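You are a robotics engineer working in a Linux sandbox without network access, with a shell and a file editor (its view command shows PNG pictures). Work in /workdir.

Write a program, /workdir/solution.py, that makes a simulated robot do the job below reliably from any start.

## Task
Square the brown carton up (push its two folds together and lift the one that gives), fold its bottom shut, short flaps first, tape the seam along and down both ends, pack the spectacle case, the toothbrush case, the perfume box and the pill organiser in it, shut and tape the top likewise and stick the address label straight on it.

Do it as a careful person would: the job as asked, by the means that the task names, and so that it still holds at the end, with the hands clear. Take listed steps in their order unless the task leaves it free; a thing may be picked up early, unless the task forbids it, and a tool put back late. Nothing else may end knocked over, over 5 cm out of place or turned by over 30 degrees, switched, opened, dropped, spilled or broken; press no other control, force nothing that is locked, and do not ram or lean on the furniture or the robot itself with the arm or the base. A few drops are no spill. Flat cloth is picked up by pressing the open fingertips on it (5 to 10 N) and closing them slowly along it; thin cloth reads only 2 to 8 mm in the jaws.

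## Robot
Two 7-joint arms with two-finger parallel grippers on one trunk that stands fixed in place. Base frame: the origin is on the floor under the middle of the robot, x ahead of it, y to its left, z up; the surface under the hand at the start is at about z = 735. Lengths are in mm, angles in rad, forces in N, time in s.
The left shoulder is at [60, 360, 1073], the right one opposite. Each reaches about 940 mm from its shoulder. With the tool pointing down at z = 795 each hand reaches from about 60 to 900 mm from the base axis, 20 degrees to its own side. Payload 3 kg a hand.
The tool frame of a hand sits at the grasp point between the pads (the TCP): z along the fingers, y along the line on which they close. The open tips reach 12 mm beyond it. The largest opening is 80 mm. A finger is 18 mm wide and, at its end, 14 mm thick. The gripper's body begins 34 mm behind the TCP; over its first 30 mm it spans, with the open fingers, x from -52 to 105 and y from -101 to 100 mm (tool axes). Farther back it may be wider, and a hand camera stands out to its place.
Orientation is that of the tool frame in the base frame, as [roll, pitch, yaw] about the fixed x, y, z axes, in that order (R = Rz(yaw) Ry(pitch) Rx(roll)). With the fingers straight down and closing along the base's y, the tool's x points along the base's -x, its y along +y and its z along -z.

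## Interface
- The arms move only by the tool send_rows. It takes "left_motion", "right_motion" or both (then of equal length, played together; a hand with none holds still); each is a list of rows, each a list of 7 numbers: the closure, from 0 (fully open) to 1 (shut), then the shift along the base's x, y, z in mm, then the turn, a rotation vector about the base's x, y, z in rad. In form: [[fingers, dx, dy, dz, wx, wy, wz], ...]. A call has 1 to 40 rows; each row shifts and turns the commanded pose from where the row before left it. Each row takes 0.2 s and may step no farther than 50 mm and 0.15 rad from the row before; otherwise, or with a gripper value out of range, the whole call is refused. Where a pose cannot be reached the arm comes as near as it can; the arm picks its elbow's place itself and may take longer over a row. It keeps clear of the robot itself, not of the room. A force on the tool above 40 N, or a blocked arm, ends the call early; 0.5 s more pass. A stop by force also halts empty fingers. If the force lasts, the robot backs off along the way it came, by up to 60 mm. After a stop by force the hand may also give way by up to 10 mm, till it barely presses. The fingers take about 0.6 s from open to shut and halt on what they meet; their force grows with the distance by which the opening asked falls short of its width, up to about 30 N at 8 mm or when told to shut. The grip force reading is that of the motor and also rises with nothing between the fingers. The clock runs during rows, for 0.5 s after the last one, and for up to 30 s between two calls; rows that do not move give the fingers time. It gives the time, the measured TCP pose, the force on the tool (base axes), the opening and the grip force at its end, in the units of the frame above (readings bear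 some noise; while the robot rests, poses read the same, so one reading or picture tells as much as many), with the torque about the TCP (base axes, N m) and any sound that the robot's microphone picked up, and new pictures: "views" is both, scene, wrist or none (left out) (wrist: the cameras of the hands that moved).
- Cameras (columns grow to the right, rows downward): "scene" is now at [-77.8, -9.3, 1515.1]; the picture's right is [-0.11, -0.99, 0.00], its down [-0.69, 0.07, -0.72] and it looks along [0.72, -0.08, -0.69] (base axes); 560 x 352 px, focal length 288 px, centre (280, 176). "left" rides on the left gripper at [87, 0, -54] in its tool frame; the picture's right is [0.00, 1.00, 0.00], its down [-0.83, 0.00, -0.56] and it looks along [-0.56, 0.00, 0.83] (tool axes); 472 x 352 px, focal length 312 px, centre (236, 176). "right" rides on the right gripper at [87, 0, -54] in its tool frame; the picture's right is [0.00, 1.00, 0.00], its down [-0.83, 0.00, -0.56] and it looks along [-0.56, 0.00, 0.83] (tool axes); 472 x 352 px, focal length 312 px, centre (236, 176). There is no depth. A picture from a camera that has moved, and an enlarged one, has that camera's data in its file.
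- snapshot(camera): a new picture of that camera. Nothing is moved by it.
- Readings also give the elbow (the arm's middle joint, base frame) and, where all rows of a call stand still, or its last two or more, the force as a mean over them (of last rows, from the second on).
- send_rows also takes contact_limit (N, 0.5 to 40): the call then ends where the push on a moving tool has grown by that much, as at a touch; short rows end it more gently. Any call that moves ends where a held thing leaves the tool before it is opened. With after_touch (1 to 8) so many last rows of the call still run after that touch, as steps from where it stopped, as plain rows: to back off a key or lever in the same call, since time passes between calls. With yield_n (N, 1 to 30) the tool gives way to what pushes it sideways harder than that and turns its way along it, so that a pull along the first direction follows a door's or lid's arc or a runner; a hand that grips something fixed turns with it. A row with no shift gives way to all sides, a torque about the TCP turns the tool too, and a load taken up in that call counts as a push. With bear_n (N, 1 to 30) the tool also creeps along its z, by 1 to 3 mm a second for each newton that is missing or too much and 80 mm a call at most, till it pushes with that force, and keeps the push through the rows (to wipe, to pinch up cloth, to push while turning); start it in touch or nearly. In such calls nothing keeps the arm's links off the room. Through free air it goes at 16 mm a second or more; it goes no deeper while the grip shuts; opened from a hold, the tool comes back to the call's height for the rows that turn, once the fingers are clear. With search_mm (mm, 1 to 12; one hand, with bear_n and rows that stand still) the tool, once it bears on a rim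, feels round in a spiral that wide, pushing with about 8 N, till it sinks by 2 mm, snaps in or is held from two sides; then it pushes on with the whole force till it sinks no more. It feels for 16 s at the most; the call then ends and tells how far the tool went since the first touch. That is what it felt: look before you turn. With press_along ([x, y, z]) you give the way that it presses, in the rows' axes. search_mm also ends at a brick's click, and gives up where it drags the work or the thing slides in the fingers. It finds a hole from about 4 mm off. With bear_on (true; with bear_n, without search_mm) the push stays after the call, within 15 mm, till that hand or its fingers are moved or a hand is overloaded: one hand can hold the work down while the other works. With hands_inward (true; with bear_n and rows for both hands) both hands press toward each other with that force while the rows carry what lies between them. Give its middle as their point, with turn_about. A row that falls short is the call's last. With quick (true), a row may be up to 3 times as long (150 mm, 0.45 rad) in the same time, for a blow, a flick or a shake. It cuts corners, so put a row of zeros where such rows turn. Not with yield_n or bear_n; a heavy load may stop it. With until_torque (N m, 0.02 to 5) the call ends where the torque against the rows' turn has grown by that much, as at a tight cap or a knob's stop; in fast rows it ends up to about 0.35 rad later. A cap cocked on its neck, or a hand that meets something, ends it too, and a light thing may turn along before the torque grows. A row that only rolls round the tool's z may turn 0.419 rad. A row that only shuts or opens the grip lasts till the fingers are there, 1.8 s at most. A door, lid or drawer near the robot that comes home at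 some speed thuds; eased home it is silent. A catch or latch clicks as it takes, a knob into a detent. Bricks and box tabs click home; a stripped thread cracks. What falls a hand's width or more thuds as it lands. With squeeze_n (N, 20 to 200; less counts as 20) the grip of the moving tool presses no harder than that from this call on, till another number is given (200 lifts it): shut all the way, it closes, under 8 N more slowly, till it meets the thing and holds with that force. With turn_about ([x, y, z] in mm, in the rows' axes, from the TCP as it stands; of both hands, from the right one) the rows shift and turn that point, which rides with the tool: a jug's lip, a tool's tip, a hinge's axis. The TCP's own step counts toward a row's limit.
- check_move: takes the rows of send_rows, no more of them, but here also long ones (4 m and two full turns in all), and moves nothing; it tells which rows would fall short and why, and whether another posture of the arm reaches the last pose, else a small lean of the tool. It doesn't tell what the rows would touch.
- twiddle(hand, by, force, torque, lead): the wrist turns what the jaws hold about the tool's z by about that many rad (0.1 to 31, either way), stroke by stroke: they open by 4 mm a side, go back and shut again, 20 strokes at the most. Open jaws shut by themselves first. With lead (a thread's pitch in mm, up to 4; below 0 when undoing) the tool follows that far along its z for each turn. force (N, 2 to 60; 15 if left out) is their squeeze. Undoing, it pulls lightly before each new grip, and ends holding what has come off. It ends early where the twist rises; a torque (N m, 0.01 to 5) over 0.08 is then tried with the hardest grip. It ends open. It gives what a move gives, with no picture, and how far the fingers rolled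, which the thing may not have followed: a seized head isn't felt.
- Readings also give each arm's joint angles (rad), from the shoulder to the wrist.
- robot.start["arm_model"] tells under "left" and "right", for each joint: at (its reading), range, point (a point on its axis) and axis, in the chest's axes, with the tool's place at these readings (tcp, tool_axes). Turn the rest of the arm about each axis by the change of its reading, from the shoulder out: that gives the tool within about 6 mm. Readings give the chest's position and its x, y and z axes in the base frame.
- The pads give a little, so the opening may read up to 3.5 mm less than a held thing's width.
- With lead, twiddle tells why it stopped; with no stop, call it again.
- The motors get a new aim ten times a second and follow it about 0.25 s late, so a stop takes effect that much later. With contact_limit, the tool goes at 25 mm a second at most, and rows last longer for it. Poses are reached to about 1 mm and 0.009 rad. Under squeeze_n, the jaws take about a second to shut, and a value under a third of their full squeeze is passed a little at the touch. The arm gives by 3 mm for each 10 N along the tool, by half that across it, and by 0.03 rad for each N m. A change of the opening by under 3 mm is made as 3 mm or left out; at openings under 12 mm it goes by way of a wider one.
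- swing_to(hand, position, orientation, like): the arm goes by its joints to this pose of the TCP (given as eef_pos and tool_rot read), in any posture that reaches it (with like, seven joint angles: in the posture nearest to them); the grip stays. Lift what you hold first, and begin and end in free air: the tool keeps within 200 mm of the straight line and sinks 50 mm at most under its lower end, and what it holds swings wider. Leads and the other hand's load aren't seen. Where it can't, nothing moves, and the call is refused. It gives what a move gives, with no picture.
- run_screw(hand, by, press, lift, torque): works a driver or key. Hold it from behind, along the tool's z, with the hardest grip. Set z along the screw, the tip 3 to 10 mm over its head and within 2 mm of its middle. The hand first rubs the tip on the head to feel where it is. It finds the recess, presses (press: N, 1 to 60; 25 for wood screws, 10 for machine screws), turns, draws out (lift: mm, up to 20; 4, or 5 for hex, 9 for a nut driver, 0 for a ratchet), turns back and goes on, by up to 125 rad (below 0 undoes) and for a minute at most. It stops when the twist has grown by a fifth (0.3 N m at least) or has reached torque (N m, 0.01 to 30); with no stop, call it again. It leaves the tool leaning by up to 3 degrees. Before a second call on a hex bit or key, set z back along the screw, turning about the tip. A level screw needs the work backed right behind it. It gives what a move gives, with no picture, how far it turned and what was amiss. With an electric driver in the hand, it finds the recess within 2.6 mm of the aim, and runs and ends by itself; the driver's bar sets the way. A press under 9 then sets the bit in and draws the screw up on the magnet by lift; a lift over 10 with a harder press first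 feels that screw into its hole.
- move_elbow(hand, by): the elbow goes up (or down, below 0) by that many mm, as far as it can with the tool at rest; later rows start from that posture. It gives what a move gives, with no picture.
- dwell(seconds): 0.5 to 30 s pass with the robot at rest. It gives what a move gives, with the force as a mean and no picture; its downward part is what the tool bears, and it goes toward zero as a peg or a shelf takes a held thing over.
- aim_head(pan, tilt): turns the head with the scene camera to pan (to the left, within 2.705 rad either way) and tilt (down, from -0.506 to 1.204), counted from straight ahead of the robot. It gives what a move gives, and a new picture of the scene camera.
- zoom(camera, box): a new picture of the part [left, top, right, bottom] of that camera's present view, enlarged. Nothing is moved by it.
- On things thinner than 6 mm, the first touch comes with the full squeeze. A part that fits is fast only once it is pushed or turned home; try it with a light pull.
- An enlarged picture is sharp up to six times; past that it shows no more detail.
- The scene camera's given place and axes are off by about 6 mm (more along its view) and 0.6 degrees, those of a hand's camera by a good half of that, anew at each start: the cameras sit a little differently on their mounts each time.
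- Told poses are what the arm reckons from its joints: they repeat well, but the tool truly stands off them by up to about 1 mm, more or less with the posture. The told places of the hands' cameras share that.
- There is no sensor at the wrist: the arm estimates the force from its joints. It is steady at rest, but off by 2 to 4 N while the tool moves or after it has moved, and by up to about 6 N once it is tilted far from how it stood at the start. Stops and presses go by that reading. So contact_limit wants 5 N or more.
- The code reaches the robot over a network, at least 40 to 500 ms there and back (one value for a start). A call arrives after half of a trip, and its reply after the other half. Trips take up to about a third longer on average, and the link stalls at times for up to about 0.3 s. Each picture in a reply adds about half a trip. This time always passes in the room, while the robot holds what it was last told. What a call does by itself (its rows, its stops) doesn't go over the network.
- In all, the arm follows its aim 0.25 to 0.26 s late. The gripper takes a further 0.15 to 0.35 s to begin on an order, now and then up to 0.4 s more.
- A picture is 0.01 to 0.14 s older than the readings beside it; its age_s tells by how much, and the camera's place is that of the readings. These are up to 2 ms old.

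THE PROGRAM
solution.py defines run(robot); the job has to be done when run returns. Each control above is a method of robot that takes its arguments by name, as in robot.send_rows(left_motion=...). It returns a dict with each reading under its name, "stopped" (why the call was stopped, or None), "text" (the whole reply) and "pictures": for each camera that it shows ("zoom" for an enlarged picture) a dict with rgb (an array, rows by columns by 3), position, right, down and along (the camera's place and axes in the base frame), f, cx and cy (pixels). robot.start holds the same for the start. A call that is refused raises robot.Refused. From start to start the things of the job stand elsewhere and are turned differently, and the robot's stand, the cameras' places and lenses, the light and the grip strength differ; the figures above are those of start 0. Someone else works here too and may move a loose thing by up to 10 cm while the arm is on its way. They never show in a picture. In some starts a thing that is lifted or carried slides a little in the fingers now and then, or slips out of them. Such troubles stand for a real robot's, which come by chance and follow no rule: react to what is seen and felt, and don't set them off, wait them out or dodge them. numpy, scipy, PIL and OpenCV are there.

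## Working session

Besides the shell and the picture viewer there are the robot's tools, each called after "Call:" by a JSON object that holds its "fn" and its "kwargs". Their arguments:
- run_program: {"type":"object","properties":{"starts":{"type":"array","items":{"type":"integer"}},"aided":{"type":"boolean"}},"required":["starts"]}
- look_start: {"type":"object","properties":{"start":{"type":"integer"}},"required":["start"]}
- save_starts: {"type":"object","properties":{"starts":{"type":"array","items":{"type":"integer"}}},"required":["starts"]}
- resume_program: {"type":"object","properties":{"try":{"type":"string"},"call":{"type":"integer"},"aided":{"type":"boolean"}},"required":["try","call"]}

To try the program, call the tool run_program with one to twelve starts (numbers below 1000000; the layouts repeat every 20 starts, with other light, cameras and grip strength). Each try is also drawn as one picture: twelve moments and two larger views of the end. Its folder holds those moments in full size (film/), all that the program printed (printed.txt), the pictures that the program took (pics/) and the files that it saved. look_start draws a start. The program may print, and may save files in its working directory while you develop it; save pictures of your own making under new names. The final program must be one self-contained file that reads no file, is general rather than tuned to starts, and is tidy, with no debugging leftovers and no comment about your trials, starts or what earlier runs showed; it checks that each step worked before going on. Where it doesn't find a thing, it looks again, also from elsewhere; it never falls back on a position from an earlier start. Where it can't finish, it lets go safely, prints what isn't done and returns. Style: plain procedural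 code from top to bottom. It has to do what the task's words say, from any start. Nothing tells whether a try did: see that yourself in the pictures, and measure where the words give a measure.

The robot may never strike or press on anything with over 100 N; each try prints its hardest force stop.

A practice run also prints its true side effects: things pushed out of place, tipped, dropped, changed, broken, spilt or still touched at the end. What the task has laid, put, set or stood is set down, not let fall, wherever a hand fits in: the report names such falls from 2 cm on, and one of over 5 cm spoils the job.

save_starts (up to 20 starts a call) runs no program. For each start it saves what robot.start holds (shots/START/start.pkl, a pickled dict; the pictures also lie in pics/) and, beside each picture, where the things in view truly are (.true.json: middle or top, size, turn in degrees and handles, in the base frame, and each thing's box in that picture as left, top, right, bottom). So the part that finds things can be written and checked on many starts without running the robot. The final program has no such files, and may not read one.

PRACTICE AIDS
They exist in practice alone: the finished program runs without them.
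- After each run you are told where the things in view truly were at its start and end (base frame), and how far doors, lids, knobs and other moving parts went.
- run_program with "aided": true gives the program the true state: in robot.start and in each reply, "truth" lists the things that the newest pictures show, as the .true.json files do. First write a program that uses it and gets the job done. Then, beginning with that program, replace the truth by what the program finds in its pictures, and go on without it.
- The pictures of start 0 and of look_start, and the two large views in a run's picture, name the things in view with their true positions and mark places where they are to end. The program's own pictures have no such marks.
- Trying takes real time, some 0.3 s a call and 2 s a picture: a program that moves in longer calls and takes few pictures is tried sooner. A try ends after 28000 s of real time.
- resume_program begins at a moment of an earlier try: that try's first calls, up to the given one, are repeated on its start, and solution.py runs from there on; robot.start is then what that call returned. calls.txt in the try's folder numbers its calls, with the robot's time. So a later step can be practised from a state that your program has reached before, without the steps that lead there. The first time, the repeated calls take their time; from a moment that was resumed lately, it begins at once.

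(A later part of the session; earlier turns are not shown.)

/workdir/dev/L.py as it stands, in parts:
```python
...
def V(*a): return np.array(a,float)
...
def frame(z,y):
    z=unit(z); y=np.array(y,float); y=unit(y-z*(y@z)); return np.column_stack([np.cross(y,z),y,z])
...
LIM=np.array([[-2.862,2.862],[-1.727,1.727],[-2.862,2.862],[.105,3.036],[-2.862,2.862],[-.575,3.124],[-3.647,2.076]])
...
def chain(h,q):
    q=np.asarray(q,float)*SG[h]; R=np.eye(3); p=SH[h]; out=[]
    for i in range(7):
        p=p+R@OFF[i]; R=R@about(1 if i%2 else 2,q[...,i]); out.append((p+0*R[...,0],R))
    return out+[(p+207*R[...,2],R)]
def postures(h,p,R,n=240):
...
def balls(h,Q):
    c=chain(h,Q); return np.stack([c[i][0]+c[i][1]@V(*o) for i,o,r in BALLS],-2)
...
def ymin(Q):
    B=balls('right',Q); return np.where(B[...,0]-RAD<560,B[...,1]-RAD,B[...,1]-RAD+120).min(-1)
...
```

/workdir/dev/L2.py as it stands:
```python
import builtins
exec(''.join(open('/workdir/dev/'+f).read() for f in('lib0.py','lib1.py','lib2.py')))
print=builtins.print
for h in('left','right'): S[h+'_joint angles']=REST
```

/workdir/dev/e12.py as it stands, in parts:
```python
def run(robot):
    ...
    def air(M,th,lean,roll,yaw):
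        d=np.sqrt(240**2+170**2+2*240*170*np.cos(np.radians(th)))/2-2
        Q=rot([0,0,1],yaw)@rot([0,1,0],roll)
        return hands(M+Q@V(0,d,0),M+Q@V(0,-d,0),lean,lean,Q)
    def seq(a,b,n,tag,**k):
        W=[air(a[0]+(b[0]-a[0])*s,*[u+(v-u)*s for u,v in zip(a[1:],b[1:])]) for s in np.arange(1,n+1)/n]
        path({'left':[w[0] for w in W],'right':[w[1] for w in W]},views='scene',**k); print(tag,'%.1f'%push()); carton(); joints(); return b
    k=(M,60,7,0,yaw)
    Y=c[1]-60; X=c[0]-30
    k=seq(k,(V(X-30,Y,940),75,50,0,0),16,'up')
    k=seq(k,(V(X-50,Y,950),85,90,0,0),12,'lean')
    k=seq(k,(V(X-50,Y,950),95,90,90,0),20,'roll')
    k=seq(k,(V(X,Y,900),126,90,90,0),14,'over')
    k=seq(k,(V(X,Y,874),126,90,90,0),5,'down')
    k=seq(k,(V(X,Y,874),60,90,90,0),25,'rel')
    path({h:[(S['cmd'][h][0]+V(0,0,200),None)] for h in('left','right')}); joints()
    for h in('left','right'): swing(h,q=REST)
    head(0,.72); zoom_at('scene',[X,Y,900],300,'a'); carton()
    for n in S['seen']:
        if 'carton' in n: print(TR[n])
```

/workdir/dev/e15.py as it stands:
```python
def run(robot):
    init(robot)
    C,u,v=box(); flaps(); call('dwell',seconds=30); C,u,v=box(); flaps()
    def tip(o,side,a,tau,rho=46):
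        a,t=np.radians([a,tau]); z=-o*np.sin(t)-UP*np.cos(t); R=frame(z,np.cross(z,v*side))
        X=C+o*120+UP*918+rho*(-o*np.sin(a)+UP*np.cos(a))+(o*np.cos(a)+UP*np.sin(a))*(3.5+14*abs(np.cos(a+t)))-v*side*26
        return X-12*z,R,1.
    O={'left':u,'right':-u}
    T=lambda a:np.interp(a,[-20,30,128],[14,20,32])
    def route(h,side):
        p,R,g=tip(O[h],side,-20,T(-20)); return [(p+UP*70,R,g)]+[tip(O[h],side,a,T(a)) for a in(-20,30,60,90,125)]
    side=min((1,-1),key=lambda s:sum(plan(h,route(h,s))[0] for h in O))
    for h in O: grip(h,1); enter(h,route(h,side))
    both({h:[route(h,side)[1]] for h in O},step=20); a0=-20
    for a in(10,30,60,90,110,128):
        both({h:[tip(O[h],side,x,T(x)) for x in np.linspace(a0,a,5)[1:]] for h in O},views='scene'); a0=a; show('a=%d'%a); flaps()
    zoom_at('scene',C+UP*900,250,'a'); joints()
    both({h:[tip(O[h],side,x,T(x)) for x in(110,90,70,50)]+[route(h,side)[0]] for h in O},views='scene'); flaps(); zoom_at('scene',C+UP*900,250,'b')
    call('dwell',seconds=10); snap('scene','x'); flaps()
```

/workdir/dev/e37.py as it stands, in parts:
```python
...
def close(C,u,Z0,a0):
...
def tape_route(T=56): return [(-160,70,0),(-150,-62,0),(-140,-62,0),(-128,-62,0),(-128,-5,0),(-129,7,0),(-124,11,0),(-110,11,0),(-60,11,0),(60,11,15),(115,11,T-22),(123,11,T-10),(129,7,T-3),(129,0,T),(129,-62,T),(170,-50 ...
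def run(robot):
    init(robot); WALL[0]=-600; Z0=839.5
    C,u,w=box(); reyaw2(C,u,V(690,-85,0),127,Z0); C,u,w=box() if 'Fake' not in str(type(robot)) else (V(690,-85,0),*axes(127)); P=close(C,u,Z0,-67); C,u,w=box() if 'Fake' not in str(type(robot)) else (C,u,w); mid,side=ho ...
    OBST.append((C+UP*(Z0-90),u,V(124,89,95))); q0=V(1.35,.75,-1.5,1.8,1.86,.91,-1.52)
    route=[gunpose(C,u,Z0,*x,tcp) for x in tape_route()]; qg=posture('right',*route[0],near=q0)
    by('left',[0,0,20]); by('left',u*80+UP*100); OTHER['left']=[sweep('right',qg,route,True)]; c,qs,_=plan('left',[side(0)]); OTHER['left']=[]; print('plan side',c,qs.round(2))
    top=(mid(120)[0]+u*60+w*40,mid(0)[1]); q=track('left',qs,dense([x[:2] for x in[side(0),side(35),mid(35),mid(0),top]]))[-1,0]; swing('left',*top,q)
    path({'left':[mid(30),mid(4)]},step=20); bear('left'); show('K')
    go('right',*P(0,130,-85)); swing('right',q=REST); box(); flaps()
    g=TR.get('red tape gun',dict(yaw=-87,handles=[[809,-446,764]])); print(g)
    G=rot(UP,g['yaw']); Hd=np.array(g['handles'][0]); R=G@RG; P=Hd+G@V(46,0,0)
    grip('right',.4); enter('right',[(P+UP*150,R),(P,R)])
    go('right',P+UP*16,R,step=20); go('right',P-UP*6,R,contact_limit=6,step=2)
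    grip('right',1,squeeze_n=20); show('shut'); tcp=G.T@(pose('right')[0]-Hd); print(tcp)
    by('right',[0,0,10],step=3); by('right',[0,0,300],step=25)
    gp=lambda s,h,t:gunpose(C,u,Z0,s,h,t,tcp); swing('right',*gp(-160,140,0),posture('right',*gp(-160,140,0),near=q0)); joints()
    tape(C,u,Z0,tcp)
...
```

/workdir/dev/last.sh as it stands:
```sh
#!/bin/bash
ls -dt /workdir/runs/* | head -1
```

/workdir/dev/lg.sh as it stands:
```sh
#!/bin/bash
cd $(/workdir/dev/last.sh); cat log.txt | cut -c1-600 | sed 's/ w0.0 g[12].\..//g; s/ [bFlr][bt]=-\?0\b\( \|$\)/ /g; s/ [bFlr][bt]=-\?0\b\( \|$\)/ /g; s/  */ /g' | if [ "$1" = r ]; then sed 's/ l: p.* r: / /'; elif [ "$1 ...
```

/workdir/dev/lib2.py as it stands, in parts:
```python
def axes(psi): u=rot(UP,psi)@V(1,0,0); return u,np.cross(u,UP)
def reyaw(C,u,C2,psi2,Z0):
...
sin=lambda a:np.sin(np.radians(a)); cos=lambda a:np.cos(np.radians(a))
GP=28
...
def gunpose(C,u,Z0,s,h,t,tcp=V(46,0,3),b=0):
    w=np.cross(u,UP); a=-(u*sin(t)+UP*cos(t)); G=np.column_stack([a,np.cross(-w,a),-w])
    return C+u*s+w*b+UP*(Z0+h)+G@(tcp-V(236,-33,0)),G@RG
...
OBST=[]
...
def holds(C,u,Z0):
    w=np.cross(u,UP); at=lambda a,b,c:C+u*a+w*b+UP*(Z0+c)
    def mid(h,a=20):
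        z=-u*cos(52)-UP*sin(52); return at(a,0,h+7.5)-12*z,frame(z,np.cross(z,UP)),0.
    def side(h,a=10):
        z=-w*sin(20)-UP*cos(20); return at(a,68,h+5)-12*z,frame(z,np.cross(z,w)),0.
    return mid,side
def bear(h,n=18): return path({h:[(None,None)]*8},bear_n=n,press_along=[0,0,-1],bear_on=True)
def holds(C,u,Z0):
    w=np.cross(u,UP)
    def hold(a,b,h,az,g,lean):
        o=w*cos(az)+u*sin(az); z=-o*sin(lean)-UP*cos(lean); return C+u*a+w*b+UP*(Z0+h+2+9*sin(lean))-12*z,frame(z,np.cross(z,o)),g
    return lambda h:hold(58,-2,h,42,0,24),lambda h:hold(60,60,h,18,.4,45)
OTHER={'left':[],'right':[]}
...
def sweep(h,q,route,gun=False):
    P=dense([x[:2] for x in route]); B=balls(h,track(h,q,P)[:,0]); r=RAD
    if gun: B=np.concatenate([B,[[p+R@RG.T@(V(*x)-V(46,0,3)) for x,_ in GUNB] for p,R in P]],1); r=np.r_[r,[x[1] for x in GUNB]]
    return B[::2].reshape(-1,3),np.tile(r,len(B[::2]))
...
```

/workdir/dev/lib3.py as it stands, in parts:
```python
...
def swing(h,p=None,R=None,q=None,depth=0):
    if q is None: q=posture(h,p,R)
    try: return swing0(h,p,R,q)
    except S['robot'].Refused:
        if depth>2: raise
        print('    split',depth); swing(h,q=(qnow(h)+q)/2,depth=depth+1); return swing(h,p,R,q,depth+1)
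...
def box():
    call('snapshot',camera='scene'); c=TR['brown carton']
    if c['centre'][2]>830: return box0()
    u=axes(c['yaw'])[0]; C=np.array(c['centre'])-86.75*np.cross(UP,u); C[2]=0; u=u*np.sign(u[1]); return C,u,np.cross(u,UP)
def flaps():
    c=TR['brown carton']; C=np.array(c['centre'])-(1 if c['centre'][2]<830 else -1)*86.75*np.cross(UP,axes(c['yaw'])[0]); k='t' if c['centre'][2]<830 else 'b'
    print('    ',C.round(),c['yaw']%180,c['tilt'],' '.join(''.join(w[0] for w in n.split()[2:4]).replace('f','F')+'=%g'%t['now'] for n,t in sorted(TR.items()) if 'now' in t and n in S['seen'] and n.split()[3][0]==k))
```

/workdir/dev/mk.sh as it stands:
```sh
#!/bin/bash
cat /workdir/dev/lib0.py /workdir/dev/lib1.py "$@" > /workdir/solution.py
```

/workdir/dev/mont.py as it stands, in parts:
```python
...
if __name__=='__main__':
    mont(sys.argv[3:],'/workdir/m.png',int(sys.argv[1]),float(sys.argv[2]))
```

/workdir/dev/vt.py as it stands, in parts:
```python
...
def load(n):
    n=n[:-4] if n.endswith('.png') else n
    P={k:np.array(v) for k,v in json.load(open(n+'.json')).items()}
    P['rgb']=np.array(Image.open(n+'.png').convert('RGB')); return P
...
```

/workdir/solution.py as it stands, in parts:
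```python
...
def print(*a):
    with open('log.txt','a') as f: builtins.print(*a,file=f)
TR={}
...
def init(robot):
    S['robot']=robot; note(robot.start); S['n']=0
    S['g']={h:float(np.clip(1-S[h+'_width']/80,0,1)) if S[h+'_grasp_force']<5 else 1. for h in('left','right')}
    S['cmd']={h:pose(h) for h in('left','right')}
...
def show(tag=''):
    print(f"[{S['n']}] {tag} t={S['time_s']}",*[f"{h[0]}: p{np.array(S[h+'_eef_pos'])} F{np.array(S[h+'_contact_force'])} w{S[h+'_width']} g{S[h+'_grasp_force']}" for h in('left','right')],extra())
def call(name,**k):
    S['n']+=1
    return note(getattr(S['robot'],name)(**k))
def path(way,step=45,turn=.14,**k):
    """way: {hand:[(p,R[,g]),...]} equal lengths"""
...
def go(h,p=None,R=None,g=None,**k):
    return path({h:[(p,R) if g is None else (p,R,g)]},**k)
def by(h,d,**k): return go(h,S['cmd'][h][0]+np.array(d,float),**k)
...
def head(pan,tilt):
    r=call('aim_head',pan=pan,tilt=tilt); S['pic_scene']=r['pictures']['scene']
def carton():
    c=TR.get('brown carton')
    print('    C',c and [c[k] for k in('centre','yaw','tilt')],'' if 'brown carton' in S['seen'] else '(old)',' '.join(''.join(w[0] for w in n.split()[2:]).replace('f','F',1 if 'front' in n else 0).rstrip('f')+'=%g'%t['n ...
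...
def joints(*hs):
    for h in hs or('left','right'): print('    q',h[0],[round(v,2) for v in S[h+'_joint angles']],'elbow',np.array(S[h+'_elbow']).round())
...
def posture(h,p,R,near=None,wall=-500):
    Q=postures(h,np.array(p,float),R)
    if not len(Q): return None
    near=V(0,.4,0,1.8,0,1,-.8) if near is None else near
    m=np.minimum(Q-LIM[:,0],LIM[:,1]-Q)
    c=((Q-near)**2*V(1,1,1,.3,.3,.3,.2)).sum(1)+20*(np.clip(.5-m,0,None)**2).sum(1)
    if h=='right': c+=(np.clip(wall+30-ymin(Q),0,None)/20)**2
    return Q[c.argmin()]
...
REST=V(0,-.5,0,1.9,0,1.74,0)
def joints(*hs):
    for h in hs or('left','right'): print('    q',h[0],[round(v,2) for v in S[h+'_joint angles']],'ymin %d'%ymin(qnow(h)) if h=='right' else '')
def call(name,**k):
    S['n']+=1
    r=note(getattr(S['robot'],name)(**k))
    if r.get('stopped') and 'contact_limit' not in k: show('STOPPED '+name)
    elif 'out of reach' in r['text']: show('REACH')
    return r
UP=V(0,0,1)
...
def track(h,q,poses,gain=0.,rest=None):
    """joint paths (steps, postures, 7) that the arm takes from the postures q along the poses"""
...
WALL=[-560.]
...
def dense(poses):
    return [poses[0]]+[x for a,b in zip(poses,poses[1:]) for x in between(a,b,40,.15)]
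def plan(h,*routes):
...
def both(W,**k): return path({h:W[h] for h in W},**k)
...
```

```bash
cd /workdir && cat > /tmp/a.py <<'E'
exec(open('/workdir/dev/L2.py').read()); exec(open('/workdir/dev/lib3.py').read())
import builtins; P=builtins.print
np.set_printoptions(precision=2)
C=V(690,-85,0)
for Z0 in(839.5,):
  for psi in(128,140):
    u,w=axes(psi)
    for s,h,t in((128,-55,76),(100,11,45),(0,11,10),(-127,-60,-20)):
        p,R=gunpose(C,u,Z0,s,h,t,V(60,0,2)); Q=postures('right',p,R,n=48)
        m=np.minimum(Q-LIM[:,0],LIM[:,1]-Q).min(1); c=chain('right',Q); E=c[3][0]; B=balls('right',Q)
        P('psi',psi,(s,h,t),'tcp',p.round())
        ok=np.where((m>.05)&(Q[:,1]>0)&(E[:,2]>850))[0]
        for i in ok[::max(1,len(ok)//9)]: P('   ',Q[i],'m %.2f'%m[i],'elbow',E[i].round(),'ymin %d'%ymin(Q[i]))
E
python3 /tmp/a.py
```

```text
psi 128 (128, -55, 76) tcp [509. 143. 859.]
    [ 2.14  1.67 -1.4   1.93 -1.34  0.01  1.7 ] m 0.06 elbow [ -39.  -52. 1029.] ymin -240
    [ 1.94  1.61 -0.98  1.67  1.78 -0.48 -1.44] m 0.10 elbow [   9.  -43. 1016.] ymin -221
    [ 0.05  1.12  1.01  2.09 -2.76  1.64  0.92] m 0.10 elbow [ 360. -276. 1170.] ymin -412
    [ 0.18  0.97  0.88  2.07 -2.61  1.56  1.05] m 0.25 elbow [ 334. -245. 1209.] ymin -389
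    [ 0.39  0.82  0.67  2.05 -2.47  1.45  1.18] m 0.39 elbow [ 295. -209. 1242.] ymin -362
    [ 0.69  0.7   0.35  2.03 -2.32  1.3   1.31] m 0.54 elbow [ 244. -170. 1264.] ymin -332
    [ 1.13  0.67 -0.11  2.   -2.17  1.11  1.44] m 0.64 elbow [ 180. -128. 1269.] ymin -300
    [ 1.58  0.79 -0.6   1.97 -2.    0.87  1.57] m 0.51 elbow [ 105.  -87. 1246.] ymin -268
    [ 1.91  1.09 -1.01  1.93 -1.81  0.54  1.7 ] m 0.37 elbow [  24.  -54. 1180.] ymin -241
psi 128 (100, 11, 45) tcp [565.  72. 998.]
    [ 1.91  1.07 -1.29  2.29 -0.01 -0.52  0.26] m 0.05 elbow [  38.  -62. 1204.] ymin -243
    [ 2.03  1.26 -1.34  1.93  2.68  0.12 -2.23] m 0.18 elbow [  -4.  -50. 1152.] ymin -237
    [ 2.06  1.38 -1.37  1.96  2.53  0.18 -1.96] m 0.33 elbow [ -17.  -46. 1118.] ymin -235
    [ 2.1   1.53 -1.42  2.01  2.4   0.28 -1.7 ] m 0.19 elbow [ -30.  -46. 1072.] ymin -235
    [-0.56  1.42  1.52  2.26 -2.74  1.35  0.79] m 0.12 elbow [ 369. -458. 1115.] ymin -585
    [-0.52  1.05  1.43  2.23 -2.57  1.19  1.05] m 0.30 elbow [ 343. -428. 1221.] ymin -553
    [-0.39  0.66  1.24  2.18 -2.43  0.97  1.31] m 0.44 elbow [ 288. -369. 1306.] ymin -490
    [ 0.09  0.34  0.7   2.14 -2.34  0.73  1.57] m 0.51 elbow [ 218. -292. 1351.] ymin -415
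    [ 1.22  0.31 -0.49  2.08 -2.31  0.51  1.83] m 0.24 elbow [ 153. -219. 1352.] ymin -360
    [ 1.91  0.85 -1.28  1.92 -2.69  0.12 -3.53] m 0.11 elbow [  51.  -94. 1263.] ymin -268
psi 128 (0, 11, 10) tcp [ 690.  -88. 1030.]
    [-0.47  0.6   1.01  2.21  0.25 -0.52 -0.92] m 0.05 elbow [ 283. -395. 1309.] ymin -498
    [-0.28  0.48  0.72  2.22 -0.05 -0.51 -0.52] m 0.06 elbow [ 269. -364. 1324.] ymin -474
    [-0.04  0.35  0.5   1.85  2.73  0.1  -3.14] m 0.13 elbow [ 239. -327. 1344.] ymin -437
    [ 0.49  0.3  -0.04  1.9   2.5   0.19 -2.75] m 0.36 elbow [ 214. -282. 1350.] ymin -393
    [ 1.24  0.41 -0.85  1.98  2.34  0.36 -2.36] m 0.52 elbow [ 176. -212. 1340.] ymin -339
    [ 1.62  0.81 -1.33  2.06  2.33  0.65 -1.96] m 0.53 elbow [ 127. -115. 1278.] ymin -266
    [ 1.71  1.37 -1.57  2.13  2.46  1.   -1.57] m 0.36 elbow [  98.  -42. 1136.] ymin -253
    [-0.95  1.48  1.55  2.06 -2.33  0.66  0.79] m 0.25 elbow [ 311. -567. 1100.] ymin -673
    [-0.88  1.03  1.36  1.98 -2.34  0.37  1.18] m 0.52 elbow [ 302. -524. 1219.] ymin -626
    [-0.75  0.77  1.18  1.9  -2.49  0.19  1.57] m 0.37 elbow [ 289. -469. 1279.] ymin -568
    [-0.61  0.61  1.03  1.85 -2.72  0.1   1.96] m 0.11 elbow [ 279. -426. 1307.] ymin -531
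psi 128 (-127, -60, -20) tcp [ 823. -258.  934.]
    [-0.63  0.91  0.91  1.66  1.12  0.26 -1.7 ] m 0.81 elbow [ 326. -473. 1226.] ymin -575
    [-0.72  1.01  1.04  1.69  0.88  0.17 -1.57] m 0.71 elbow [ 325. -497. 1205.] ymin -594
    [-0.77  1.08  1.1   1.72  0.68  0.12 -1.44] m 0.65 elbow [ 324. -512. 1190.] ymin -610
    [-0.8   1.12  1.13  1.74  0.5   0.09 -1.31] m 0.60 elbow [ 323. -522. 1178.] ymin -621
    [-0.82  1.16  1.15  1.76  0.33  0.07 -1.18] m 0.56 elbow [ 322. -531. 1167.] ymin -630
    [-0.84  1.2   1.16  1.77  0.16  0.06 -1.05] m 0.53 elbow [ 321. -537. 1157.] ymin -637
    [-0.86  1.23  1.17  1.77 -0.01  0.06 -0.92] m 0.49 elbow [ 320. -543. 1148.] ymin -643
    [-0.87  1.27  1.17  1.77 -0.17  0.06 -0.79] m 0.46 elbow [ 319. -549. 1137.] ymin -648
    [-0.88  1.3   1.18  1.76 -0.34  0.07 -0.65] m 0.42 elbow [ 318. -554. 1126.] ymin -653
    [-0.9   1.35  1.2   1.74 -0.52  0.09 -0.52] m 0.38 elbow [ 316. -558. 1114.] ymin -659
    [-0.91  1.4   1.22  1.72 -0.7   0.12 -0.39] m 0.33 elbow [ 314. -563. 1098.] ymin -664
    [-0.93  1.48  1.26  1.69 -0.9   0.17 -0.26] m 0.25 elbow [ 311. -568. 1077.] ymin -671
    [-0.96  1.6   1.35  1.66 -1.15  0.27 -0.13] m 0.12 elbow [ 306. -573. 1044.] ymin -677
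    [ 0.58  0.81 -0.7   1.66  2.02  1.02 -1.7 ] m 0.84 elbow [ 316. -255. 1247.] ymin -375
    [ 0.84  1.05 -1.09  1.69  2.26  1.26 -1.57] m 0.60 elbow [ 310. -190. 1196.] ymin -384
    [ 0.95  1.29 -1.3   1.72  2.46  1.41 -1.44] m 0.40 elbow [ 305. -155. 1140.] ymin -393
    [ 1.    1.5  -1.44  1.74  2.64  1.52 -1.31] m 0.22 elbow [ 300. -139. 1084.] ymin -403
psi 140 (128, -55, 76) tcp [466. 100. 859.]
    [ 0.09  0.8   0.85  2.33 -2.77  1.46  1.18] m 0.09 elbow [ 317. -275. 1255.] ymin -408
    [ 0.29  0.67  0.67  2.31 -2.67  1.39  1.31] m 0.19 elbow [ 281. -239. 1281.] ymin -383
    [ 0.59  0.57  0.4   2.3  -2.57  1.3   1.44] m 0.29 elbow [ 237. -203. 1298.] ymin -357
    [ 0.97  0.53  0.03  2.28 -2.49  1.2   1.57] m 0.38 elbow [ 188. -168. 1304.] ymin -331
    [ 1.37  0.57 -0.35  2.26 -2.41  1.08  1.7 ] m 0.37 elbow [ 135. -135. 1297.] ymin -307
    [ 1.69  0.68 -0.66  2.23 -2.34  0.94  1.83] m 0.24 elbow [  81. -107. 1278.] ymin -287
    [ 1.9   0.83 -0.87  2.21 -2.29  0.8   1.96] m 0.11 elbow [  32.  -85. 1247.] ymin -271
    [ 2.3   1.62 -1.29  2.04 -2.38  0.2  -3.53] m 0.10 elbow [ -90.  -72. 1034.] ymin -260
psi 140 (100, 11, 45) tcp [535.  43. 998.]
    [ 2.2   1.29 -1.44  2.22  2.77  0.48 -2.36] m 0.09 elbow [ -53.  -64. 1152.] ymin -253
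    [ 2.21  1.39 -1.46  2.24  2.73  0.52 -2.23] m 0.13 elbow [ -61.  -60. 1121.] ymin -251
    [ 2.23  1.5  -1.47  2.25  2.7   0.56 -2.09] m 0.16 elbow [ -67.  -60. 1088.] ymin -251
    [ 2.24  1.62 -1.49  2.27  2.67  0.61 -1.96] m 0.11 elbow [ -71.  -62. 1051.] ymin -252
    [-0.76  1.49  1.52  2.39 -2.79  1.11  0.65] m 0.07 elbow [ 345. -517. 1094.] ymin -634
    [-0.75  1.33  1.51  2.38 -2.74  1.06  0.79] m 0.12 elbow [ 342. -509. 1144.] ymin -626
    [-0.73  1.16  1.49  2.36 -2.71  0.99  0.92] m 0.15 elbow [ 333. -495. 1192.] ymin -611
    [-0.71  1.    1.47  2.35 -2.68  0.93  1.05] m 0.18 elbow [ 319. -475. 1236.] ymin -592
    [-0.68  0.85  1.43  2.33 -2.66  0.86  1.18] m 0.20 elbow [ 301. -451. 1274.] ymin -567
    [-0.64  0.7   1.39  2.32 -2.65  0.8   1.31] m 0.21 elbow [ 280. -424. 1305.] ymin -540
    [-0.59  0.56  1.32  2.3  -2.65  0.73  1.44] m 0.22 elbow [ 258. -395. 1331.] ymin -510
    [-0.49  0.43  1.23  2.28 -2.65  0.67  1.57] m 0.21 elbow [ 234. -366. 1349.] ymin -480
    [-0.34  0.31  1.07  2.27 -2.67  0.62  1.7 ] m 0.19 elbow [ 211. -336. 1362.] ymin -449
    [-0.04  0.22  0.77  2.25 -2.69  0.57  1.83] m 0.17 elbow [ 188. -308. 1369.] ymin -423
    [ 0.5   0.16  0.22  2.24 -2.72  0.53  1.96] m 0.11 elbow [ 166. -281. 1372.] ymin -405
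psi 140 (0, 11, 10) tcp [ 690.  -88. 1030.]
    [-0.73  1.06  1.51  2.07  0.94 -0.48 -2.09] m 0.09 elbow [ 321. -485. 1224.] ymin -602
    [-0.72  0.84  1.32  2.18  0.43 -0.37 -1.44] m 0.21 elbow [ 299. -465. 1269.] ymin -573
    [-0.66  0.7   1.09  2.2  -0.17 -0.36 -0.79] m 0.22 elbow [ 290. -445. 1289.] ymin -547
    [-0.47  0.58  0.76  2.13 -0.74 -0.41 -0.13] m 0.16 elbow [ 285. -410. 1304.] ymin -521
    [-0.53  0.57  1.08  1.85  2.24  0.01 -3.01] m 0.59 elbow [ 271. -398. 1319.] ymin -502
    [ 0.94  0.32 -0.57  2.01  2.08  0.48 -2.36] m 0.78 elbow [ 193. -253. 1352.] ymin -367
    [ 1.64  1.38 -1.6   2.14  2.48  1.27 -1.7 ] m 0.35 elbow [ 120.  -45. 1136.] ymin -288
    [-0.86  1.08  1.29  1.92 -2.1   0.14  0.79] m 0.65 elbow [ 310. -527. 1202.] ymin -628
    [-0.7   0.84  1.11  1.77 -2.51 -0.06  1.44] m 0.35 elbow [ 306. -470. 1258.] ymin -569
    [-0.57  0.64  1.14  1.79  2.43 -0.05 -3.27] m 0.37 elbow [ 283. -415. 1305.] ymin -520
psi 140 (-127, -60, -20) tcp [ 856. -227.  934.]
    [-0.36  0.92  0.58  1.41  1.05  0.61 -1.57] m 0.81 elbow [ 350. -419. 1211.] ymin -530
    [-0.53  1.03  0.85  1.44  0.73  0.49 -1.44] m 0.70 elbow [ 350. -458. 1188.] ymin -559
    [-0.62  1.13  0.99  1.47  0.48  0.43 -1.31] m 0.60 elbow [ 348. -480. 1168.] ymin -583
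    [-0.67  1.21  1.08  1.48  0.26  0.39 -1.18] m 0.52 elbow [ 347. -496. 1149.] ymin -602
    [-0.72  1.29  1.15  1.49  0.04  0.38 -1.05] m 0.44 elbow [ 345. -509. 1129.] ymin -617
    [-0.75  1.37  1.22  1.49 -0.17  0.39 -0.92] m 0.36 elbow [ 343. -518. 1109.] ymin -628
    [-0.78  1.46  1.29  1.47 -0.39  0.41 -0.79] m 0.27 elbow [ 341. -526. 1086.] ymin -638
    [-0.8   1.57  1.37  1.45 -0.63  0.46 -0.65] m 0.16 elbow [ 338. -530. 1058.] ymin -644
    [ 0.64  1.08 -0.94  1.41  2.09  1.32 -1.57] m 0.65 elbow [ 342. -234. 1179.] ymin -345
    [ 0.79  1.34 -1.28  1.44  2.41  1.52 -1.44] m 0.38 elbow [ 337. -194. 1121.] ymin -345
    [ 0.83  1.57 -1.48  1.47  2.66  1.63 -1.31] m 0.16 elbow [ 333. -181. 1067.] ymin -345
```

```bash
cd /workdir && cat > /tmp/a.py <<'E'
exec(open('/workdir/dev/L2.py').read()); exec(open('/workdir/dev/lib3.py').read())
import builtins; P=builtins.print
np.set_printoptions(precision=2)
def best(p,R):
    Q=postures('right',p,R,n=180)
    if not len(Q): return -1,None
    m=np.minimum(Q-LIM[:,0],LIM[:,1]-Q); m[:,3]=np.minimum(m[:,3],Q[:,3]-.45); m[:,5]=Q[:,5]; m=m.min(1)
    ok=(Q[:,1]>0)&(Q[:,4]>.5)&(Q[:,2]<.6)&(Q[:,3]>0)
    if not ok.any(): return -1,None
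    i=np.where(ok,m,-9).argmax(); return m[i],Q[i]
for C in(V(690,-85,0),):
 for Z0 in(839.5,921.5):
  for GP in(0,14,28):
    RG=frame(V(sin(GP),0,-cos(GP)),np.cross(V(sin(GP),0,-cos(GP)),V(1,0,0)))
    for psi in(118,128,138,148):
        u,w=axes(psi)
        P(Z0,'pitch',GP,'psi',psi,' '.join('%5.2f'%best(*gunpose(C,u,Z0,s,h,t,V(60,0,2)))[0] for s,h,t in((-150,-60,-40),(-150,-60,-20),(-150,-60,0),(0,11,10),(120,11,45),(128,-50,56),(128,-50,64),(128,-50,72),(128,-50,80))))
E
python3 /tmp/a.py
```

```text
839.5 pitch 0 psi 118  0.60  0.47  0.31 -1.00 -1.00 -1.00 -1.00 -1.00 -1.00
839.5 pitch 0 psi 128  0.75  0.77  0.60  0.16 -1.00 -1.00 -1.00 -1.00 -1.00
839.5 pitch 0 psi 138  0.64  0.81  0.85  0.45 -1.00 -1.00 -1.00 -1.00 -1.00
839.5 pitch 0 psi 148  0.30  0.69  0.89  0.70  0.10 -1.00  0.12  0.13  0.14
839.5 pitch 14 psi 118  0.81  0.64  0.35  0.04  0.11 -0.41 -0.33 -0.53 -0.56
839.5 pitch 14 psi 128  0.82  0.80  0.65  0.21 -1.00 -1.00 -1.00 -1.00 -1.00
839.5 pitch 14 psi 138  0.61  0.87  0.83  0.49 -1.00 -1.00 -1.00 -1.00 -1.00
839.5 pitch 14 psi 148 -1.00  0.68  0.94  0.74 -1.00 -1.00 -1.00 -1.00 -1.00
839.5 pitch 28 psi 118  0.94  0.80  0.59  0.49  0.13  0.02  0.01 -1.00 -1.00
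839.5 pitch 28 psi 128  0.77  0.95  0.75  0.54  0.22  0.03 -0.12 -0.28 -0.46
839.5 pitch 28 psi 138  0.47  0.76  0.88  0.68  0.21 -1.00 -1.00 -0.54 -0.52
839.5 pitch 28 psi 148 -1.00  0.60  0.92  0.82  0.10 -1.00 -1.00 -1.00 -1.00
921.5 pitch 0 psi 118  0.57  0.45  0.30 -1.00 -1.00 -1.00 -1.00 -1.00 -1.00
921.5 pitch 0 psi 128  0.80  0.74  0.60  0.18 -1.00 -1.00 -1.00 -1.00 -1.00
921.5 pitch 0 psi 138  0.81  0.89  0.83  0.47 -1.00 -1.00 -1.00 -1.00 -1.00
921.5 pitch 0 psi 148  0.49  0.81  0.95  0.73  0.18 -1.00 -1.00  0.04  0.03
921.5 pitch 14 psi 118  0.79  0.67  0.44  0.25  0.18  0.02 -0.08 -0.28 -0.30
921.5 pitch 14 psi 128  0.93  0.83  0.69  0.38  0.16 -1.00 -1.00 -1.00 -0.56
921.5 pitch 14 psi 138  0.74  0.96  0.86  0.62  0.06 -1.00 -1.00 -1.00 -1.00
921.5 pitch 14 psi 148  0.16  0.74  0.98  0.81  0.09 -1.00 -1.00 -1.00 -1.00
921.5 pitch 28 psi 118  0.97  0.86  0.70  0.63  0.12  0.10  0.08  0.03 -1.00
921.5 pitch 28 psi 128  0.90  0.98  0.83  0.71  0.28  0.11  0.04 -0.10 -0.30
921.5 pitch 28 psi 138  0.56  0.89  0.95  0.80  0.43  0.16  0.07 -1.00 -0.51
921.5 pitch 28 psi 148 -1.00  0.63  0.98  0.93  0.34  0.04 -1.00 -1.00 -1.00
```

```bash
cd /workdir && python3 - <<'E'
import re
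e12=open('dev/e12.py').read().replace('def run(robot):\n    init(robot)\n','def standup():\n')
e12=e12[:e12.index("    head(0,.72); zoom_at")].replace("; carton(); joints(); return b","; return b").replace(",views='scene',**k",",**k")
e15=open('dev/e15.py').read().replace('def run(robot):\n    init(robot)\n','def shorts():\n').replace("flaps(); call('dwell',seconds=30); C,u,v=box(); flaps()","flaps()")
e15=e15[:e15.index("    for a in(10,30")]+"""    both({h:[tip(O[h],side,x,T(x)) for x in np.linspace(-20,128,20)[1:]] for h in O}); show('short')
    both({h:[tip(O[h],side,x,T(x)) for x in(110,90,70,50)]+[route(h,side)[0]] for h in O},views='scene'); flaps()
    for h in O: swing(h,q=REST)
"""
e37=open('dev/e37.py').read(); e37=e37[:e37.index('def run(robot)')]
e37=re.sub(r"; zoom_at\('scene',at\(0,0,0\),300,'a\d'\)","",e37)
open('dev/lib4.py','w').write(e12+e15+e37+'''
q0=V(1.35,.75,-1.5,1.8,1.86,.91,-1.52)
def hold_mid(C,u,Z0,P):
    w=np.cross(u,UP); mid,side=holds(C,u,Z0); tcp=V(46,0,1)
    OBST.append((C+UP*(Z0-90),u,V(124,89,95)))
    route=[gunpose(C,u,Z0,*x,tcp) for x in tape_route()]; qg=posture('right',*route[0],near=q0)
    by('left',[0,0,20]); by('left',u*80+UP*100); OTHER['left']=[sweep('right',qg,route,True)]; c,qs,_=plan('left',[side(0)]); OTHER['left']=[]; print('plan side',c,qs.round(2))
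    top=(mid(120)[0]+u*60+w*40,mid(0)[1]); q=track('left',qs,dense([x[:2] for x in[side(0),side(35),mid(35),mid(0),top]]))[-1,0]; swing('left',*top,q)
    path({'left':[mid(30),mid(4)]},step=20); bear('left'); show('K')
    go('right',*P(0,130,-85)); swing('right',q=REST); box(); flaps()
''')
open('dev/e40.py','w').write('''
def run(robot):
    init(robot); WALL[0]=-600; Z0=921.5
    standup(); shorts(); C,u,w=box(); reyaw(C,u,V(688,-85,0),128,Z0); C,u,w=box(); flaps()
    P=close(C,u,Z0,0); C,u,w=box(); hold_mid(C,u,Z0,P); head(-.4,.72); print(TR['red tape gun'])
''')
E
dev/mk.sh dev/lib2.py dev/lib3.py dev/lib4.py dev/e40.py; python3 -m py_compile solution.py
```

```text
(no output)
```

Call:
{"fn": "run_program", "kwargs": {"starts": [7], "aided": true}}

```text
start 7: the program crashed; ended at 53 s after 22 calls; force stops 0; side effects: none; picture: runs/062_start7/film.png
truly, at the start (base frame, mm): brown carton middle [737.0, -47.0, 737.0], turned -90.0 degrees; spectacle case middle [641.0, 293.0, 752.0], turned -9.0 degrees; brown carton inside top [692.0, -47.0, 823.0], turned -90.0 degrees; toothbrush case middle [705.0, -534.0, 748.0], turned -80.0 degrees; perfume box middle [734.0, 127.0, 753.0], turned 114.0 degrees; pill organiser middle [622.0, -515.0, 746.0], turned -107.0 degrees; address label middle [837.0, 213.0, 810.0], turned -90.0 degrees; brown carton back bottom flap middle [643.0, -217.0, 747.0], turned to 0.0 degrees (shut 90.0, open 0.0); brown carton right bottom flap middle [647.0, -252.0, 740.0], turned to -0.0 degrees (shut 90.0, open 0.0); brown carton left bottom flap middle [647.0, -12.0, 744.0], turned to 0.0 degrees (shut 90.0, open 0.0); brown carton back wall middle [737.0, -217.0, 747.0], turned to 178.0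 degrees (shut 90.0, open 0.0); brown carton front bottom flap middle [643.0, -47.0, 737.0], turned to 0.0 degrees (shut 90.0, open 0.0); brown carton left wall middle [737.0, -12.0, 744.0], turned to 2.0 degrees (shut 90.0, open 0.0); label feeder middle [863.0, 213.0, 772.0], turned -90.0 degrees; brown carton left top flap middle [827.0, -12.0, 744.0], turned to 0.0 degrees (shut 90.0, open 0.0); brown carton back top flap middle [831.0, -217.0, 747.0], turned to 0.0 degrees (shut 90.0, open 0.0)
truly, at the end (base frame, mm): brown carton middle [634.0, -56.0, 871.0], turned -126.0 degrees; spectacle case middle [641.0, 293.0, 752.0], turned -9.0 degrees; brown carton inside top [703.0, -108.0, 916.0], turned -126.0 degrees; toothbrush case middle [705.0, -534.0, 748.0], turned -80.0 degrees; perfume box middle [747.0, 195.0, 753.0], turned 109.0 degrees; pill organiser middle [622.0, -515.0, 746.0], turned -107.0 degrees; address label middle [837.0, 213.0, 810.0], turned -90.0 degrees; brown carton right bottom flap middle [632.0, -204.0, 961.0], turned to -0.0 degrees (shut 90.0, open 0.0)
truly, parts that move: brown carton back bottom flap turns from 90 (shut) to 0 (open) degrees: 0 at the start, 0 to 0 on the way, 0 at the end; brown carton right bottom flap turns from 90 (shut) to 0 (open) degrees: -0 at the start, -0 to -0 on the way, -0 at the end; brown carton left bottom flap turns from 90 (shut) to 0 (open) degrees: 0 at the start, 0 to 0 on the way, 0 at the end; brown carton back wall turns from 90 (shut) to 0 (open) degrees: 178 at the start, 50.9 to 178 on the way, 88.4 at the end; brown carton front bottom flap turns from 90 (shut) to 0 (open) degrees: 0 at the start, 0 to 0 on the way, 0 at the end; brown carton left wall turns from 90 (shut)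 to 0 (open) degrees: 2 at the start, 2 to 129.1 on the way, 91.6 at the end; brown carton left top flap turns from 90 (shut) to 0 (open) degrees: 0 at the start, 0 to 0 on the way, 0 at the end; brown carton back top flap turns from 90 (shut) to 0 (open) degrees: 0 at the start, 0 to 0 on the way, 0 at the end
Traceback (most recent call last):
  File "solution.py", line 419, in run
    standup(); shorts(); C,u,w=box(); reyaw(C,u,V(688,-85,0),128,Z0); C,u,w=box(); flaps()
               ~~~~~~^^
  File "solution.py", line 347, in shorts
    for h in O: grip(h,1); enter(h,route(h,side))
                           ~~~~~^^^^^^^^^^^^^^^^^
  File "solution.py", line 201, in enter
    c,q,r=plan(h,*routes); print('    plan',h,'%.1f'%c,q.round(2).tolist(),'route',[i for i,x in enumerate(routes) if x is r]); swing(h,r[0][0],r[0][1],q); return r
                                                       ^^^^^^^
AttributeError: 'NoneType' object has no attribute 'round'
```

```bash
cd /workdir && dev/lg.sh | sed 's/ w[0-9.]* g[0-9.]*//g' | cut -c1-260; tail -3 $(dev/last.sh)/calls.txt
```

```text
[4] table 735.5 t=9.4 l: p[733.6 93.4 748.4] F[ 1.2 -1.4 -0.2] r: p[ 733.8 -356.6 761.3] F[ 2.2 -0.6 0.7] stopped in row 12 (left hand): TOUCH
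[6] table 735.7 t=13.4 l: p[733.4 93.5 751. ] F[ 0.1 -0.7 -0.3] r: p[ 734.6 -356.9 748.8] F[1.5 1.8 0.2] stopped in row 13 (right hand): TOUCH
10.25
6.3
2.75
 q l [0.18, 0.85, 0.29, 1.41, -0.16, 0.87, -1.09] 
 q r [-0.1, 0.67, 0.16, 1.71, 0.06, 0.77, -1.59] ymin -490
up 1.3
lean 0.8
roll 0.4
over -0.5
down 0.3
rel -1.1
 q l [-0.74, 0.88, 1.15, 1.79, 1.04, 0.93, -0.58] 
 q r [-0.7, 0.61, 0.57, 1.71, 1.2, 1.55, -0.64] ymin -592
 [ 704. -107. 871.] 54.0 90 
               ~~~~~~^^
  File "solution.py", line 347, in shorts
    for h in O: grip(h,1); enter(h,route(h,side))
                           ~~~~~^^^^^^^^^^^^^^^^^
  File "solution.py", line 201, in enter
    c,q,r=plan(h,*routes); print('    plan',h,'%.1f'%c,q.round(2).tolist(),'route',[i for i,x in enumerate(routes) if x is r]); swing(h,r[0][0],r[0][1],q); return r
20 50.7 s snapshot
21 50.8 s snapshot
22 52.6 s send_rows
```

```bash
cd /workdir && sed -i 's/Y=c\[1\]-60; X=c\[0\]-30/Y=-50; X=678/' dev/lib4.py && dev/mk.sh dev/lib2.py dev/lib3.py dev/lib4.py dev/e40.py
```

```text
(no output)
```

Call:
{"fn": "run_program", "kwargs": {"starts": [7], "aided": true}}

```text
start 7: the program crashed; ended at 116 s after 51 calls; force stops 1, the hardest at 43 N; side effects: none; picture: runs/063_start7/film.png
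truly, at the start (base frame, mm): brown carton middle [737.0, -47.0, 737.0], turned -90.0 degrees; spectacle case middle [641.0, 293.0, 752.0], turned -9.0 degrees; brown carton inside top [692.0, -47.0, 823.0], turned -90.0 degrees; toothbrush case middle [705.0, -534.0, 748.0], turned -80.0 degrees; perfume box middle [734.0, 127.0, 753.0], turned 114.0 degrees; pill organiser middle [622.0, -515.0, 746.0], turned -107.0 degrees; address label middle [837.0, 213.0, 810.0], turned -90.0 degrees; brown carton back bottom flap middle [643.0, -217.0, 747.0], turned to 0.0 degrees (shut 90.0, open 0.0); brown carton right bottom flap middle [647.0, -252.0, 740.0], turned to -0.0 degrees (shut 90.0, open 0.0); brown carton left bottom flap middle [647.0, -12.0, 744.0], turned to 0.0 degrees (shut 90.0, open 0.0); brown carton back wall middle [737.0, -217.0, 747.0], turned to 178.0 degrees (shut 90.0, open 0.0); brown carton front bottom flap middle [643.0, -47.0, 737.0], turned to 0.0 degrees (shut 90.0, open 0.0); brown carton left wall middle [737.0, -12.0, 744.0], turned to 2.0 degrees (shut 90.0, open 0.0); label feeder middle [863.0, 213.0, 772.0], turned -90.0 degrees; brown carton left top flap middle [827.0, -12.0, 744.0], turned to 0.0 degrees (shut 90.0, open 0.0); brown carton back top flap middle [831.0, -217.0, 747.0], turned to 0.0 degrees (shut 90.0, open 0.0)
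truly, at the end (base frame, mm): brown carton middle [735.0, -40.0, 737.0], turned -90.0 degrees; spectacle case middle [641.0, 293.0, 752.0], turned -9.0 degrees; brown carton inside top [691.0, -40.0, 823.0], turned -90.0 degrees; toothbrush case middle [705.0, -534.0, 748.0], turned -80.0 degrees; perfume box middle [747.0, 126.0, 753.0], turned 99.0 degrees; pill organiser middle [622.0, -515.0, 746.0], turned -107.0 degrees; address label middle [837.0, 213.0, 810.0], turned -90.0 degrees; brown carton left bottom flap middle [645.0, -5.0, 744.0], turned to 0.0 degrees (shut 90.0, open 0.0); brown carton left wall middle [735.0, -5.0, 744.0], turned to 2.0 degrees (shut 90.0, open 0.0); brown carton front bottom flap middle [641.0, -40.0, 737.0], turned to 0.0 degrees (shut 90.0, open 0.0); brown carton left top flap middle [825.0, -5.0, 744.0], turned to 0.0 degrees (shut 90.0, open 0.0); brown carton front top flap middle [829.0, -40.0, 737.0], turned to 0.0 degrees (shut 90.0, open 0.0); label feeder middle [863.0, 213.0, 772.0], turned -90.0 degrees; brown carton back bottom flap middle [642.0, -210.0, 747.0], turned to 0.0 degrees (shut 90.0, open 0.0); brown carton back wall middle [736.0, -210.0, 747.0], turned to 178.0 degrees (shut 90.0, open 0.0); brown carton back top flap middle [830.0, -210.0, 747.0], turned to 0.0 degrees (shut 90.0, open 0.0)
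truly, parts that move: brown carton back bottom flap turns from 90 (shut) to 0 (open) degrees: 0 at the start, 0 to 0 on the way, 0 at the end; brown carton right bottom flap turns from 90 (shut) to 0 (open) degrees: -0 at the start, -0 to -0 on the way, -0 at the end; brown carton left bottom flap turns from 90 (shut) to 0 (open) degrees: 0 at the start, 0 to 0 on the way, 0 at the end; brown carton back wall turns from 90 (shut) to 0 (open) degrees: 178 at the start, 178 to 178 on the way, 178 at the end; brown carton front bottom flap turns from 90 (shut) to 0 (open) degrees: 0 at the start, 0 to 0 on the way, 0 at the end; brown carton left wall turns from 90 (shut) to 0 (open) degrees: 2 at the start, 2 to 2 on the way, 2 at the end; brown carton left top flap turns from 90 (shut) to 0 (open) degrees: 0 at the start, 0 to 0 on the way, 0 at the end; brown carton back top flap turns from 90 (shut) to 0 (open) degrees: 0 at the start, 0 to 0 on the way, 0 at the end
Traceback (most recent call last):
  File "solution.py", line 420, in run
    P=close(C,u,Z0,0); C,u,w=box(); hold_mid(C,u,Z0,P); head(-.4,.72); print(TR['red tape gun'])
  File "solution.py", line 398, in close
    path({'right':HP[n:-6]},step=8,views='scene'); show('long2'); flaps()
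    ~~~~^^^^^^^^^^^^^^^^^^^^^^^^^^^^^^^^^^^^^^^^^
  File "solution.py", line 51, in path
    n=len(next(iter(rows.values()))); c=(n+39)//40; m=(n+c-1)//c
                                                      ~~~~~~~^^~
ZeroDivisionError: integer division or modulo by zero
```

```bash
cd /workdir && dev/lg.sh | sed 's/ w[0-9.]* g[0-9.]*//g' | cut -c1-260 | tail -n +14; tail -3 $(dev/last.sh)/calls.txt
```

```text
 q l [-0.87, 0.74, 1.1, 1.92, 1.13, 1.08, -0.65] 
 q r [-0.68, 0.5, 0.62, 1.88, 1.28, 1.48, -0.69] ymin -571
 [648. -40. 737.] 90.0 0 
 plan left 0.2 [0.44, 0.33, -0.13, 1.74, 0.32, 1.02, 0.16] route [0]
 plan right 0.1 [0.24, 0.27, -0.04, 1.82, 0.3, 1.02, 0.05] route [0]
[26] short t=62.5 l: p[674.1 40.3 912.8] F[ 1.1 -1.8 2.2] r: p[ 674.1 -120.3 913.4] F[ 3.1 -0.2 0.6] 
 [648. -40. 737.] 90.0 0 
 plan right 0.1 [0.5, 0.15, 0.07, 1.91, -0.01, 1.08, -0.99] route [3]
 [648. -40. 737.] 90.0 0 
 plan left 0.5 [-0.16, 0.46, 0.31, 1.81, 1.33, 1.23, 0.94] route [0]
 plan right 0.5 [0.28, 0.15, 0.09, 2.08, -0.34, 0.53, -2.51] route [0]
[44] short t=98.1 l: p[688.4 57.9 988.2] F[-0.4 -2.9 -0.9] r: p[661.1 -91. 991.2] F[ 0.9 -0.9 -0.9] 
 [648. -40. 737.] 90.0 0 
[45] short t=100.3 l: p[688.6 58.1 926.9] F[-0.7 -3.4 -0.1] r: p[657.2 -64. 965.4] F[ 1.7 -0.4 -0.3] 
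 [648. -40. 737.] 90.0 0 
[46] short t=103.0 l: p[688.1 58.1 926.4] F[ 0.2 -3.5 -0.5] r: p[653.2 -39.5 930.1] F[ 0.7 -0.3 -0.6] 
 [648. -40. 737.] 90.0 0 
[48] pinch t=107.0 l: p[734.9 59.4 992.6] F[ 1.2 -2.3 0.2] r: p[653.1 -39.5 930.1] F[ 1.2 0.5 -1.5] 
 [648. -40. 737.] 90.0 0 
[49] long1 t=108.8 l: p[703.9 59.6 986.2] F[ 0.4 -2.1 -0.3] r: p[653.1 -39.5 930.1] F[ 0.7 1. -0.9] 
 [648. -40. 737.] 90.0 0 
[50] long1 t=111.0 l: p[672.4 59.3 957.3] F[ 0.9 -0.6 1.6] r: p[653.1 -39.5 930.2] F[ 0.5 0.6 -0.4] 
 [648. -40. 737.] 90.0 0 
[51] over2 t=115.4 l: p[672.3 59.3 957.5] F[-0.3 -1. 0.2] r: p[584.5 10.6 997.4] F[ 1. -1. 1.3] 
 [648. -40. 737.] 90.0 0 
  File "solution.py", line 398, in close
    path({'right':HP[n:-6]},step=8,views='scene'); show('long2'); flaps()
    ~~~~^^^^^^^^^^^^^^^^^^^^^^^^^^^^^^^^^^^^^^^^^
  File "solution.py", line 51, in path
    n=len(next(iter(rows.values()))); c=(n+39)//40; m=(n+c-1)//c
                                                      ~~~~~~~^^~
49 108.8 s send_rows
50 111.0 s send_rows
51 115.4 s send_rows
```

```bash
cd /workdir && dev/lg.sh | cut -c1-300 | head -14
```

```text
[4] table 769.9 t=8.2 l: p[740.3 91.4 782.7] F[ 0.9 -1.8 4.1] w43.7 g0.1 r: p[ 734.8 -357.1 759.8] F[ 1.9 -0.2 -0.5] w43.9 g0.0 stopped in row 3 (left hand): the force on the tool passed its limit at 43 N (the readings are from after the stop); the commanded pose is now the measured one
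[6] table 735.6 t=12.0 l: p[740. 91.2 784.8] F[ 1.6 -1.1 -0.3] w43.9 g0.2 r: p[ 735.2 -356.9 748.7] F[ 0.5 1.5 -1.1] w43.9 g0.3 stopped in row 12 (right hand): TOUCH
1.8
-1.5
-0.75
 q l [0.17, 0.81, 0.3, 1.39, -0.15, 0.94, -1.1] 
 q r [-0.1, 0.66, 0.16, 1.71, 0.06, 0.77, -1.59] ymin -489
up -0.1
lean -0.7
roll -0.6
over -0.8
down -0.7
rel -1.6
 q l [-0.87, 0.74, 1.1, 1.92, 1.13, 1.08, -0.65] 
```

```bash
cd /workdir && cat > dev/lay.py <<'E'
import json,glob,numpy as np
def layout(i):
    T={}
    for f in sorted(glob.glob('/workdir/shots/%d/**/*.true.json'%i,recursive=True)):
        t=json.load(open(f)); t=t['things'] if isinstance(t,dict) else t
        for x in t: T[x['name']]=x
    if 'brown carton' not in T:
        w=T['brown carton inside']; a=np.radians(w['yaw']+90); T['brown carton']=dict(centre=[w['top'][0]+45*np.cos(a),w['top'][1]+45*np.sin(a),737],yaw=w['yaw'])
    return T
E
cat > /tmp/a.py <<'E'
import sys; sys.path.insert(0,'/workdir/dev')
from lay import *
import cv2
tiles=[]
COL={'spectacle case':(200,80,0),'perfume box':(200,100,255),'toothbrush case':(160,160,0),'pill organiser':(0,200,220),'label feeder':(0,0,0),'address label':(150,150,150),'red tape gun':(0,0,220)}
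for i in range(20):
    T=layout(i); im=np.full((200,350,3),255,np.uint8); k=.3
    P=lambda x,y:(int((460-y)*k),int((1080-x)*k))
    def rect(c,L,W,yaw,col):
        a=np.radians(yaw); u=np.array([np.cos(a),np.sin(a)]); v=np.array([-u[1],u[0]])
        cv2.polylines(im,[np.array([P(*(np.array(c[:2])+u*s*L/2+v*t*W/2)) for s,t in((1,1),(1,-1),(-1,-1),(-1,1))])],True,col,1)
    c=T['brown carton']; a=np.radians(c['yaw']); rect(np.array(c['centre'][:2])+85*np.array([np.cos(a),np.sin(a)]),410,271,c['yaw'],(0,80,140))
    for n,col in COL.items():
        if n in T: rect(T[n]['centre'],*T[n]['size'][:2],T[n]['yaw'],col)
    cv2.circle(im,P(688,-85),int(152*k),(0,200,0),1); cv2.line(im,P(c['centre'][0]-185,460),P(c['centre'][0]-185,-700),(180,180,180))
    cv2.putText(im,'%d (%d,%d)'%(i,*c['centre'][:2]),(3,12),0,.4,(0,0,0)); cv2.rectangle(im,(0,0),(349,199),(0,0,0)); tiles.append(im)
cv2.imwrite('/workdir/m.png',np.vstack([np.hstack(tiles[j:j+4]) for j in range(0,20,4)]))
E
python3 /tmp/a.py
```

```text
(no output)
```

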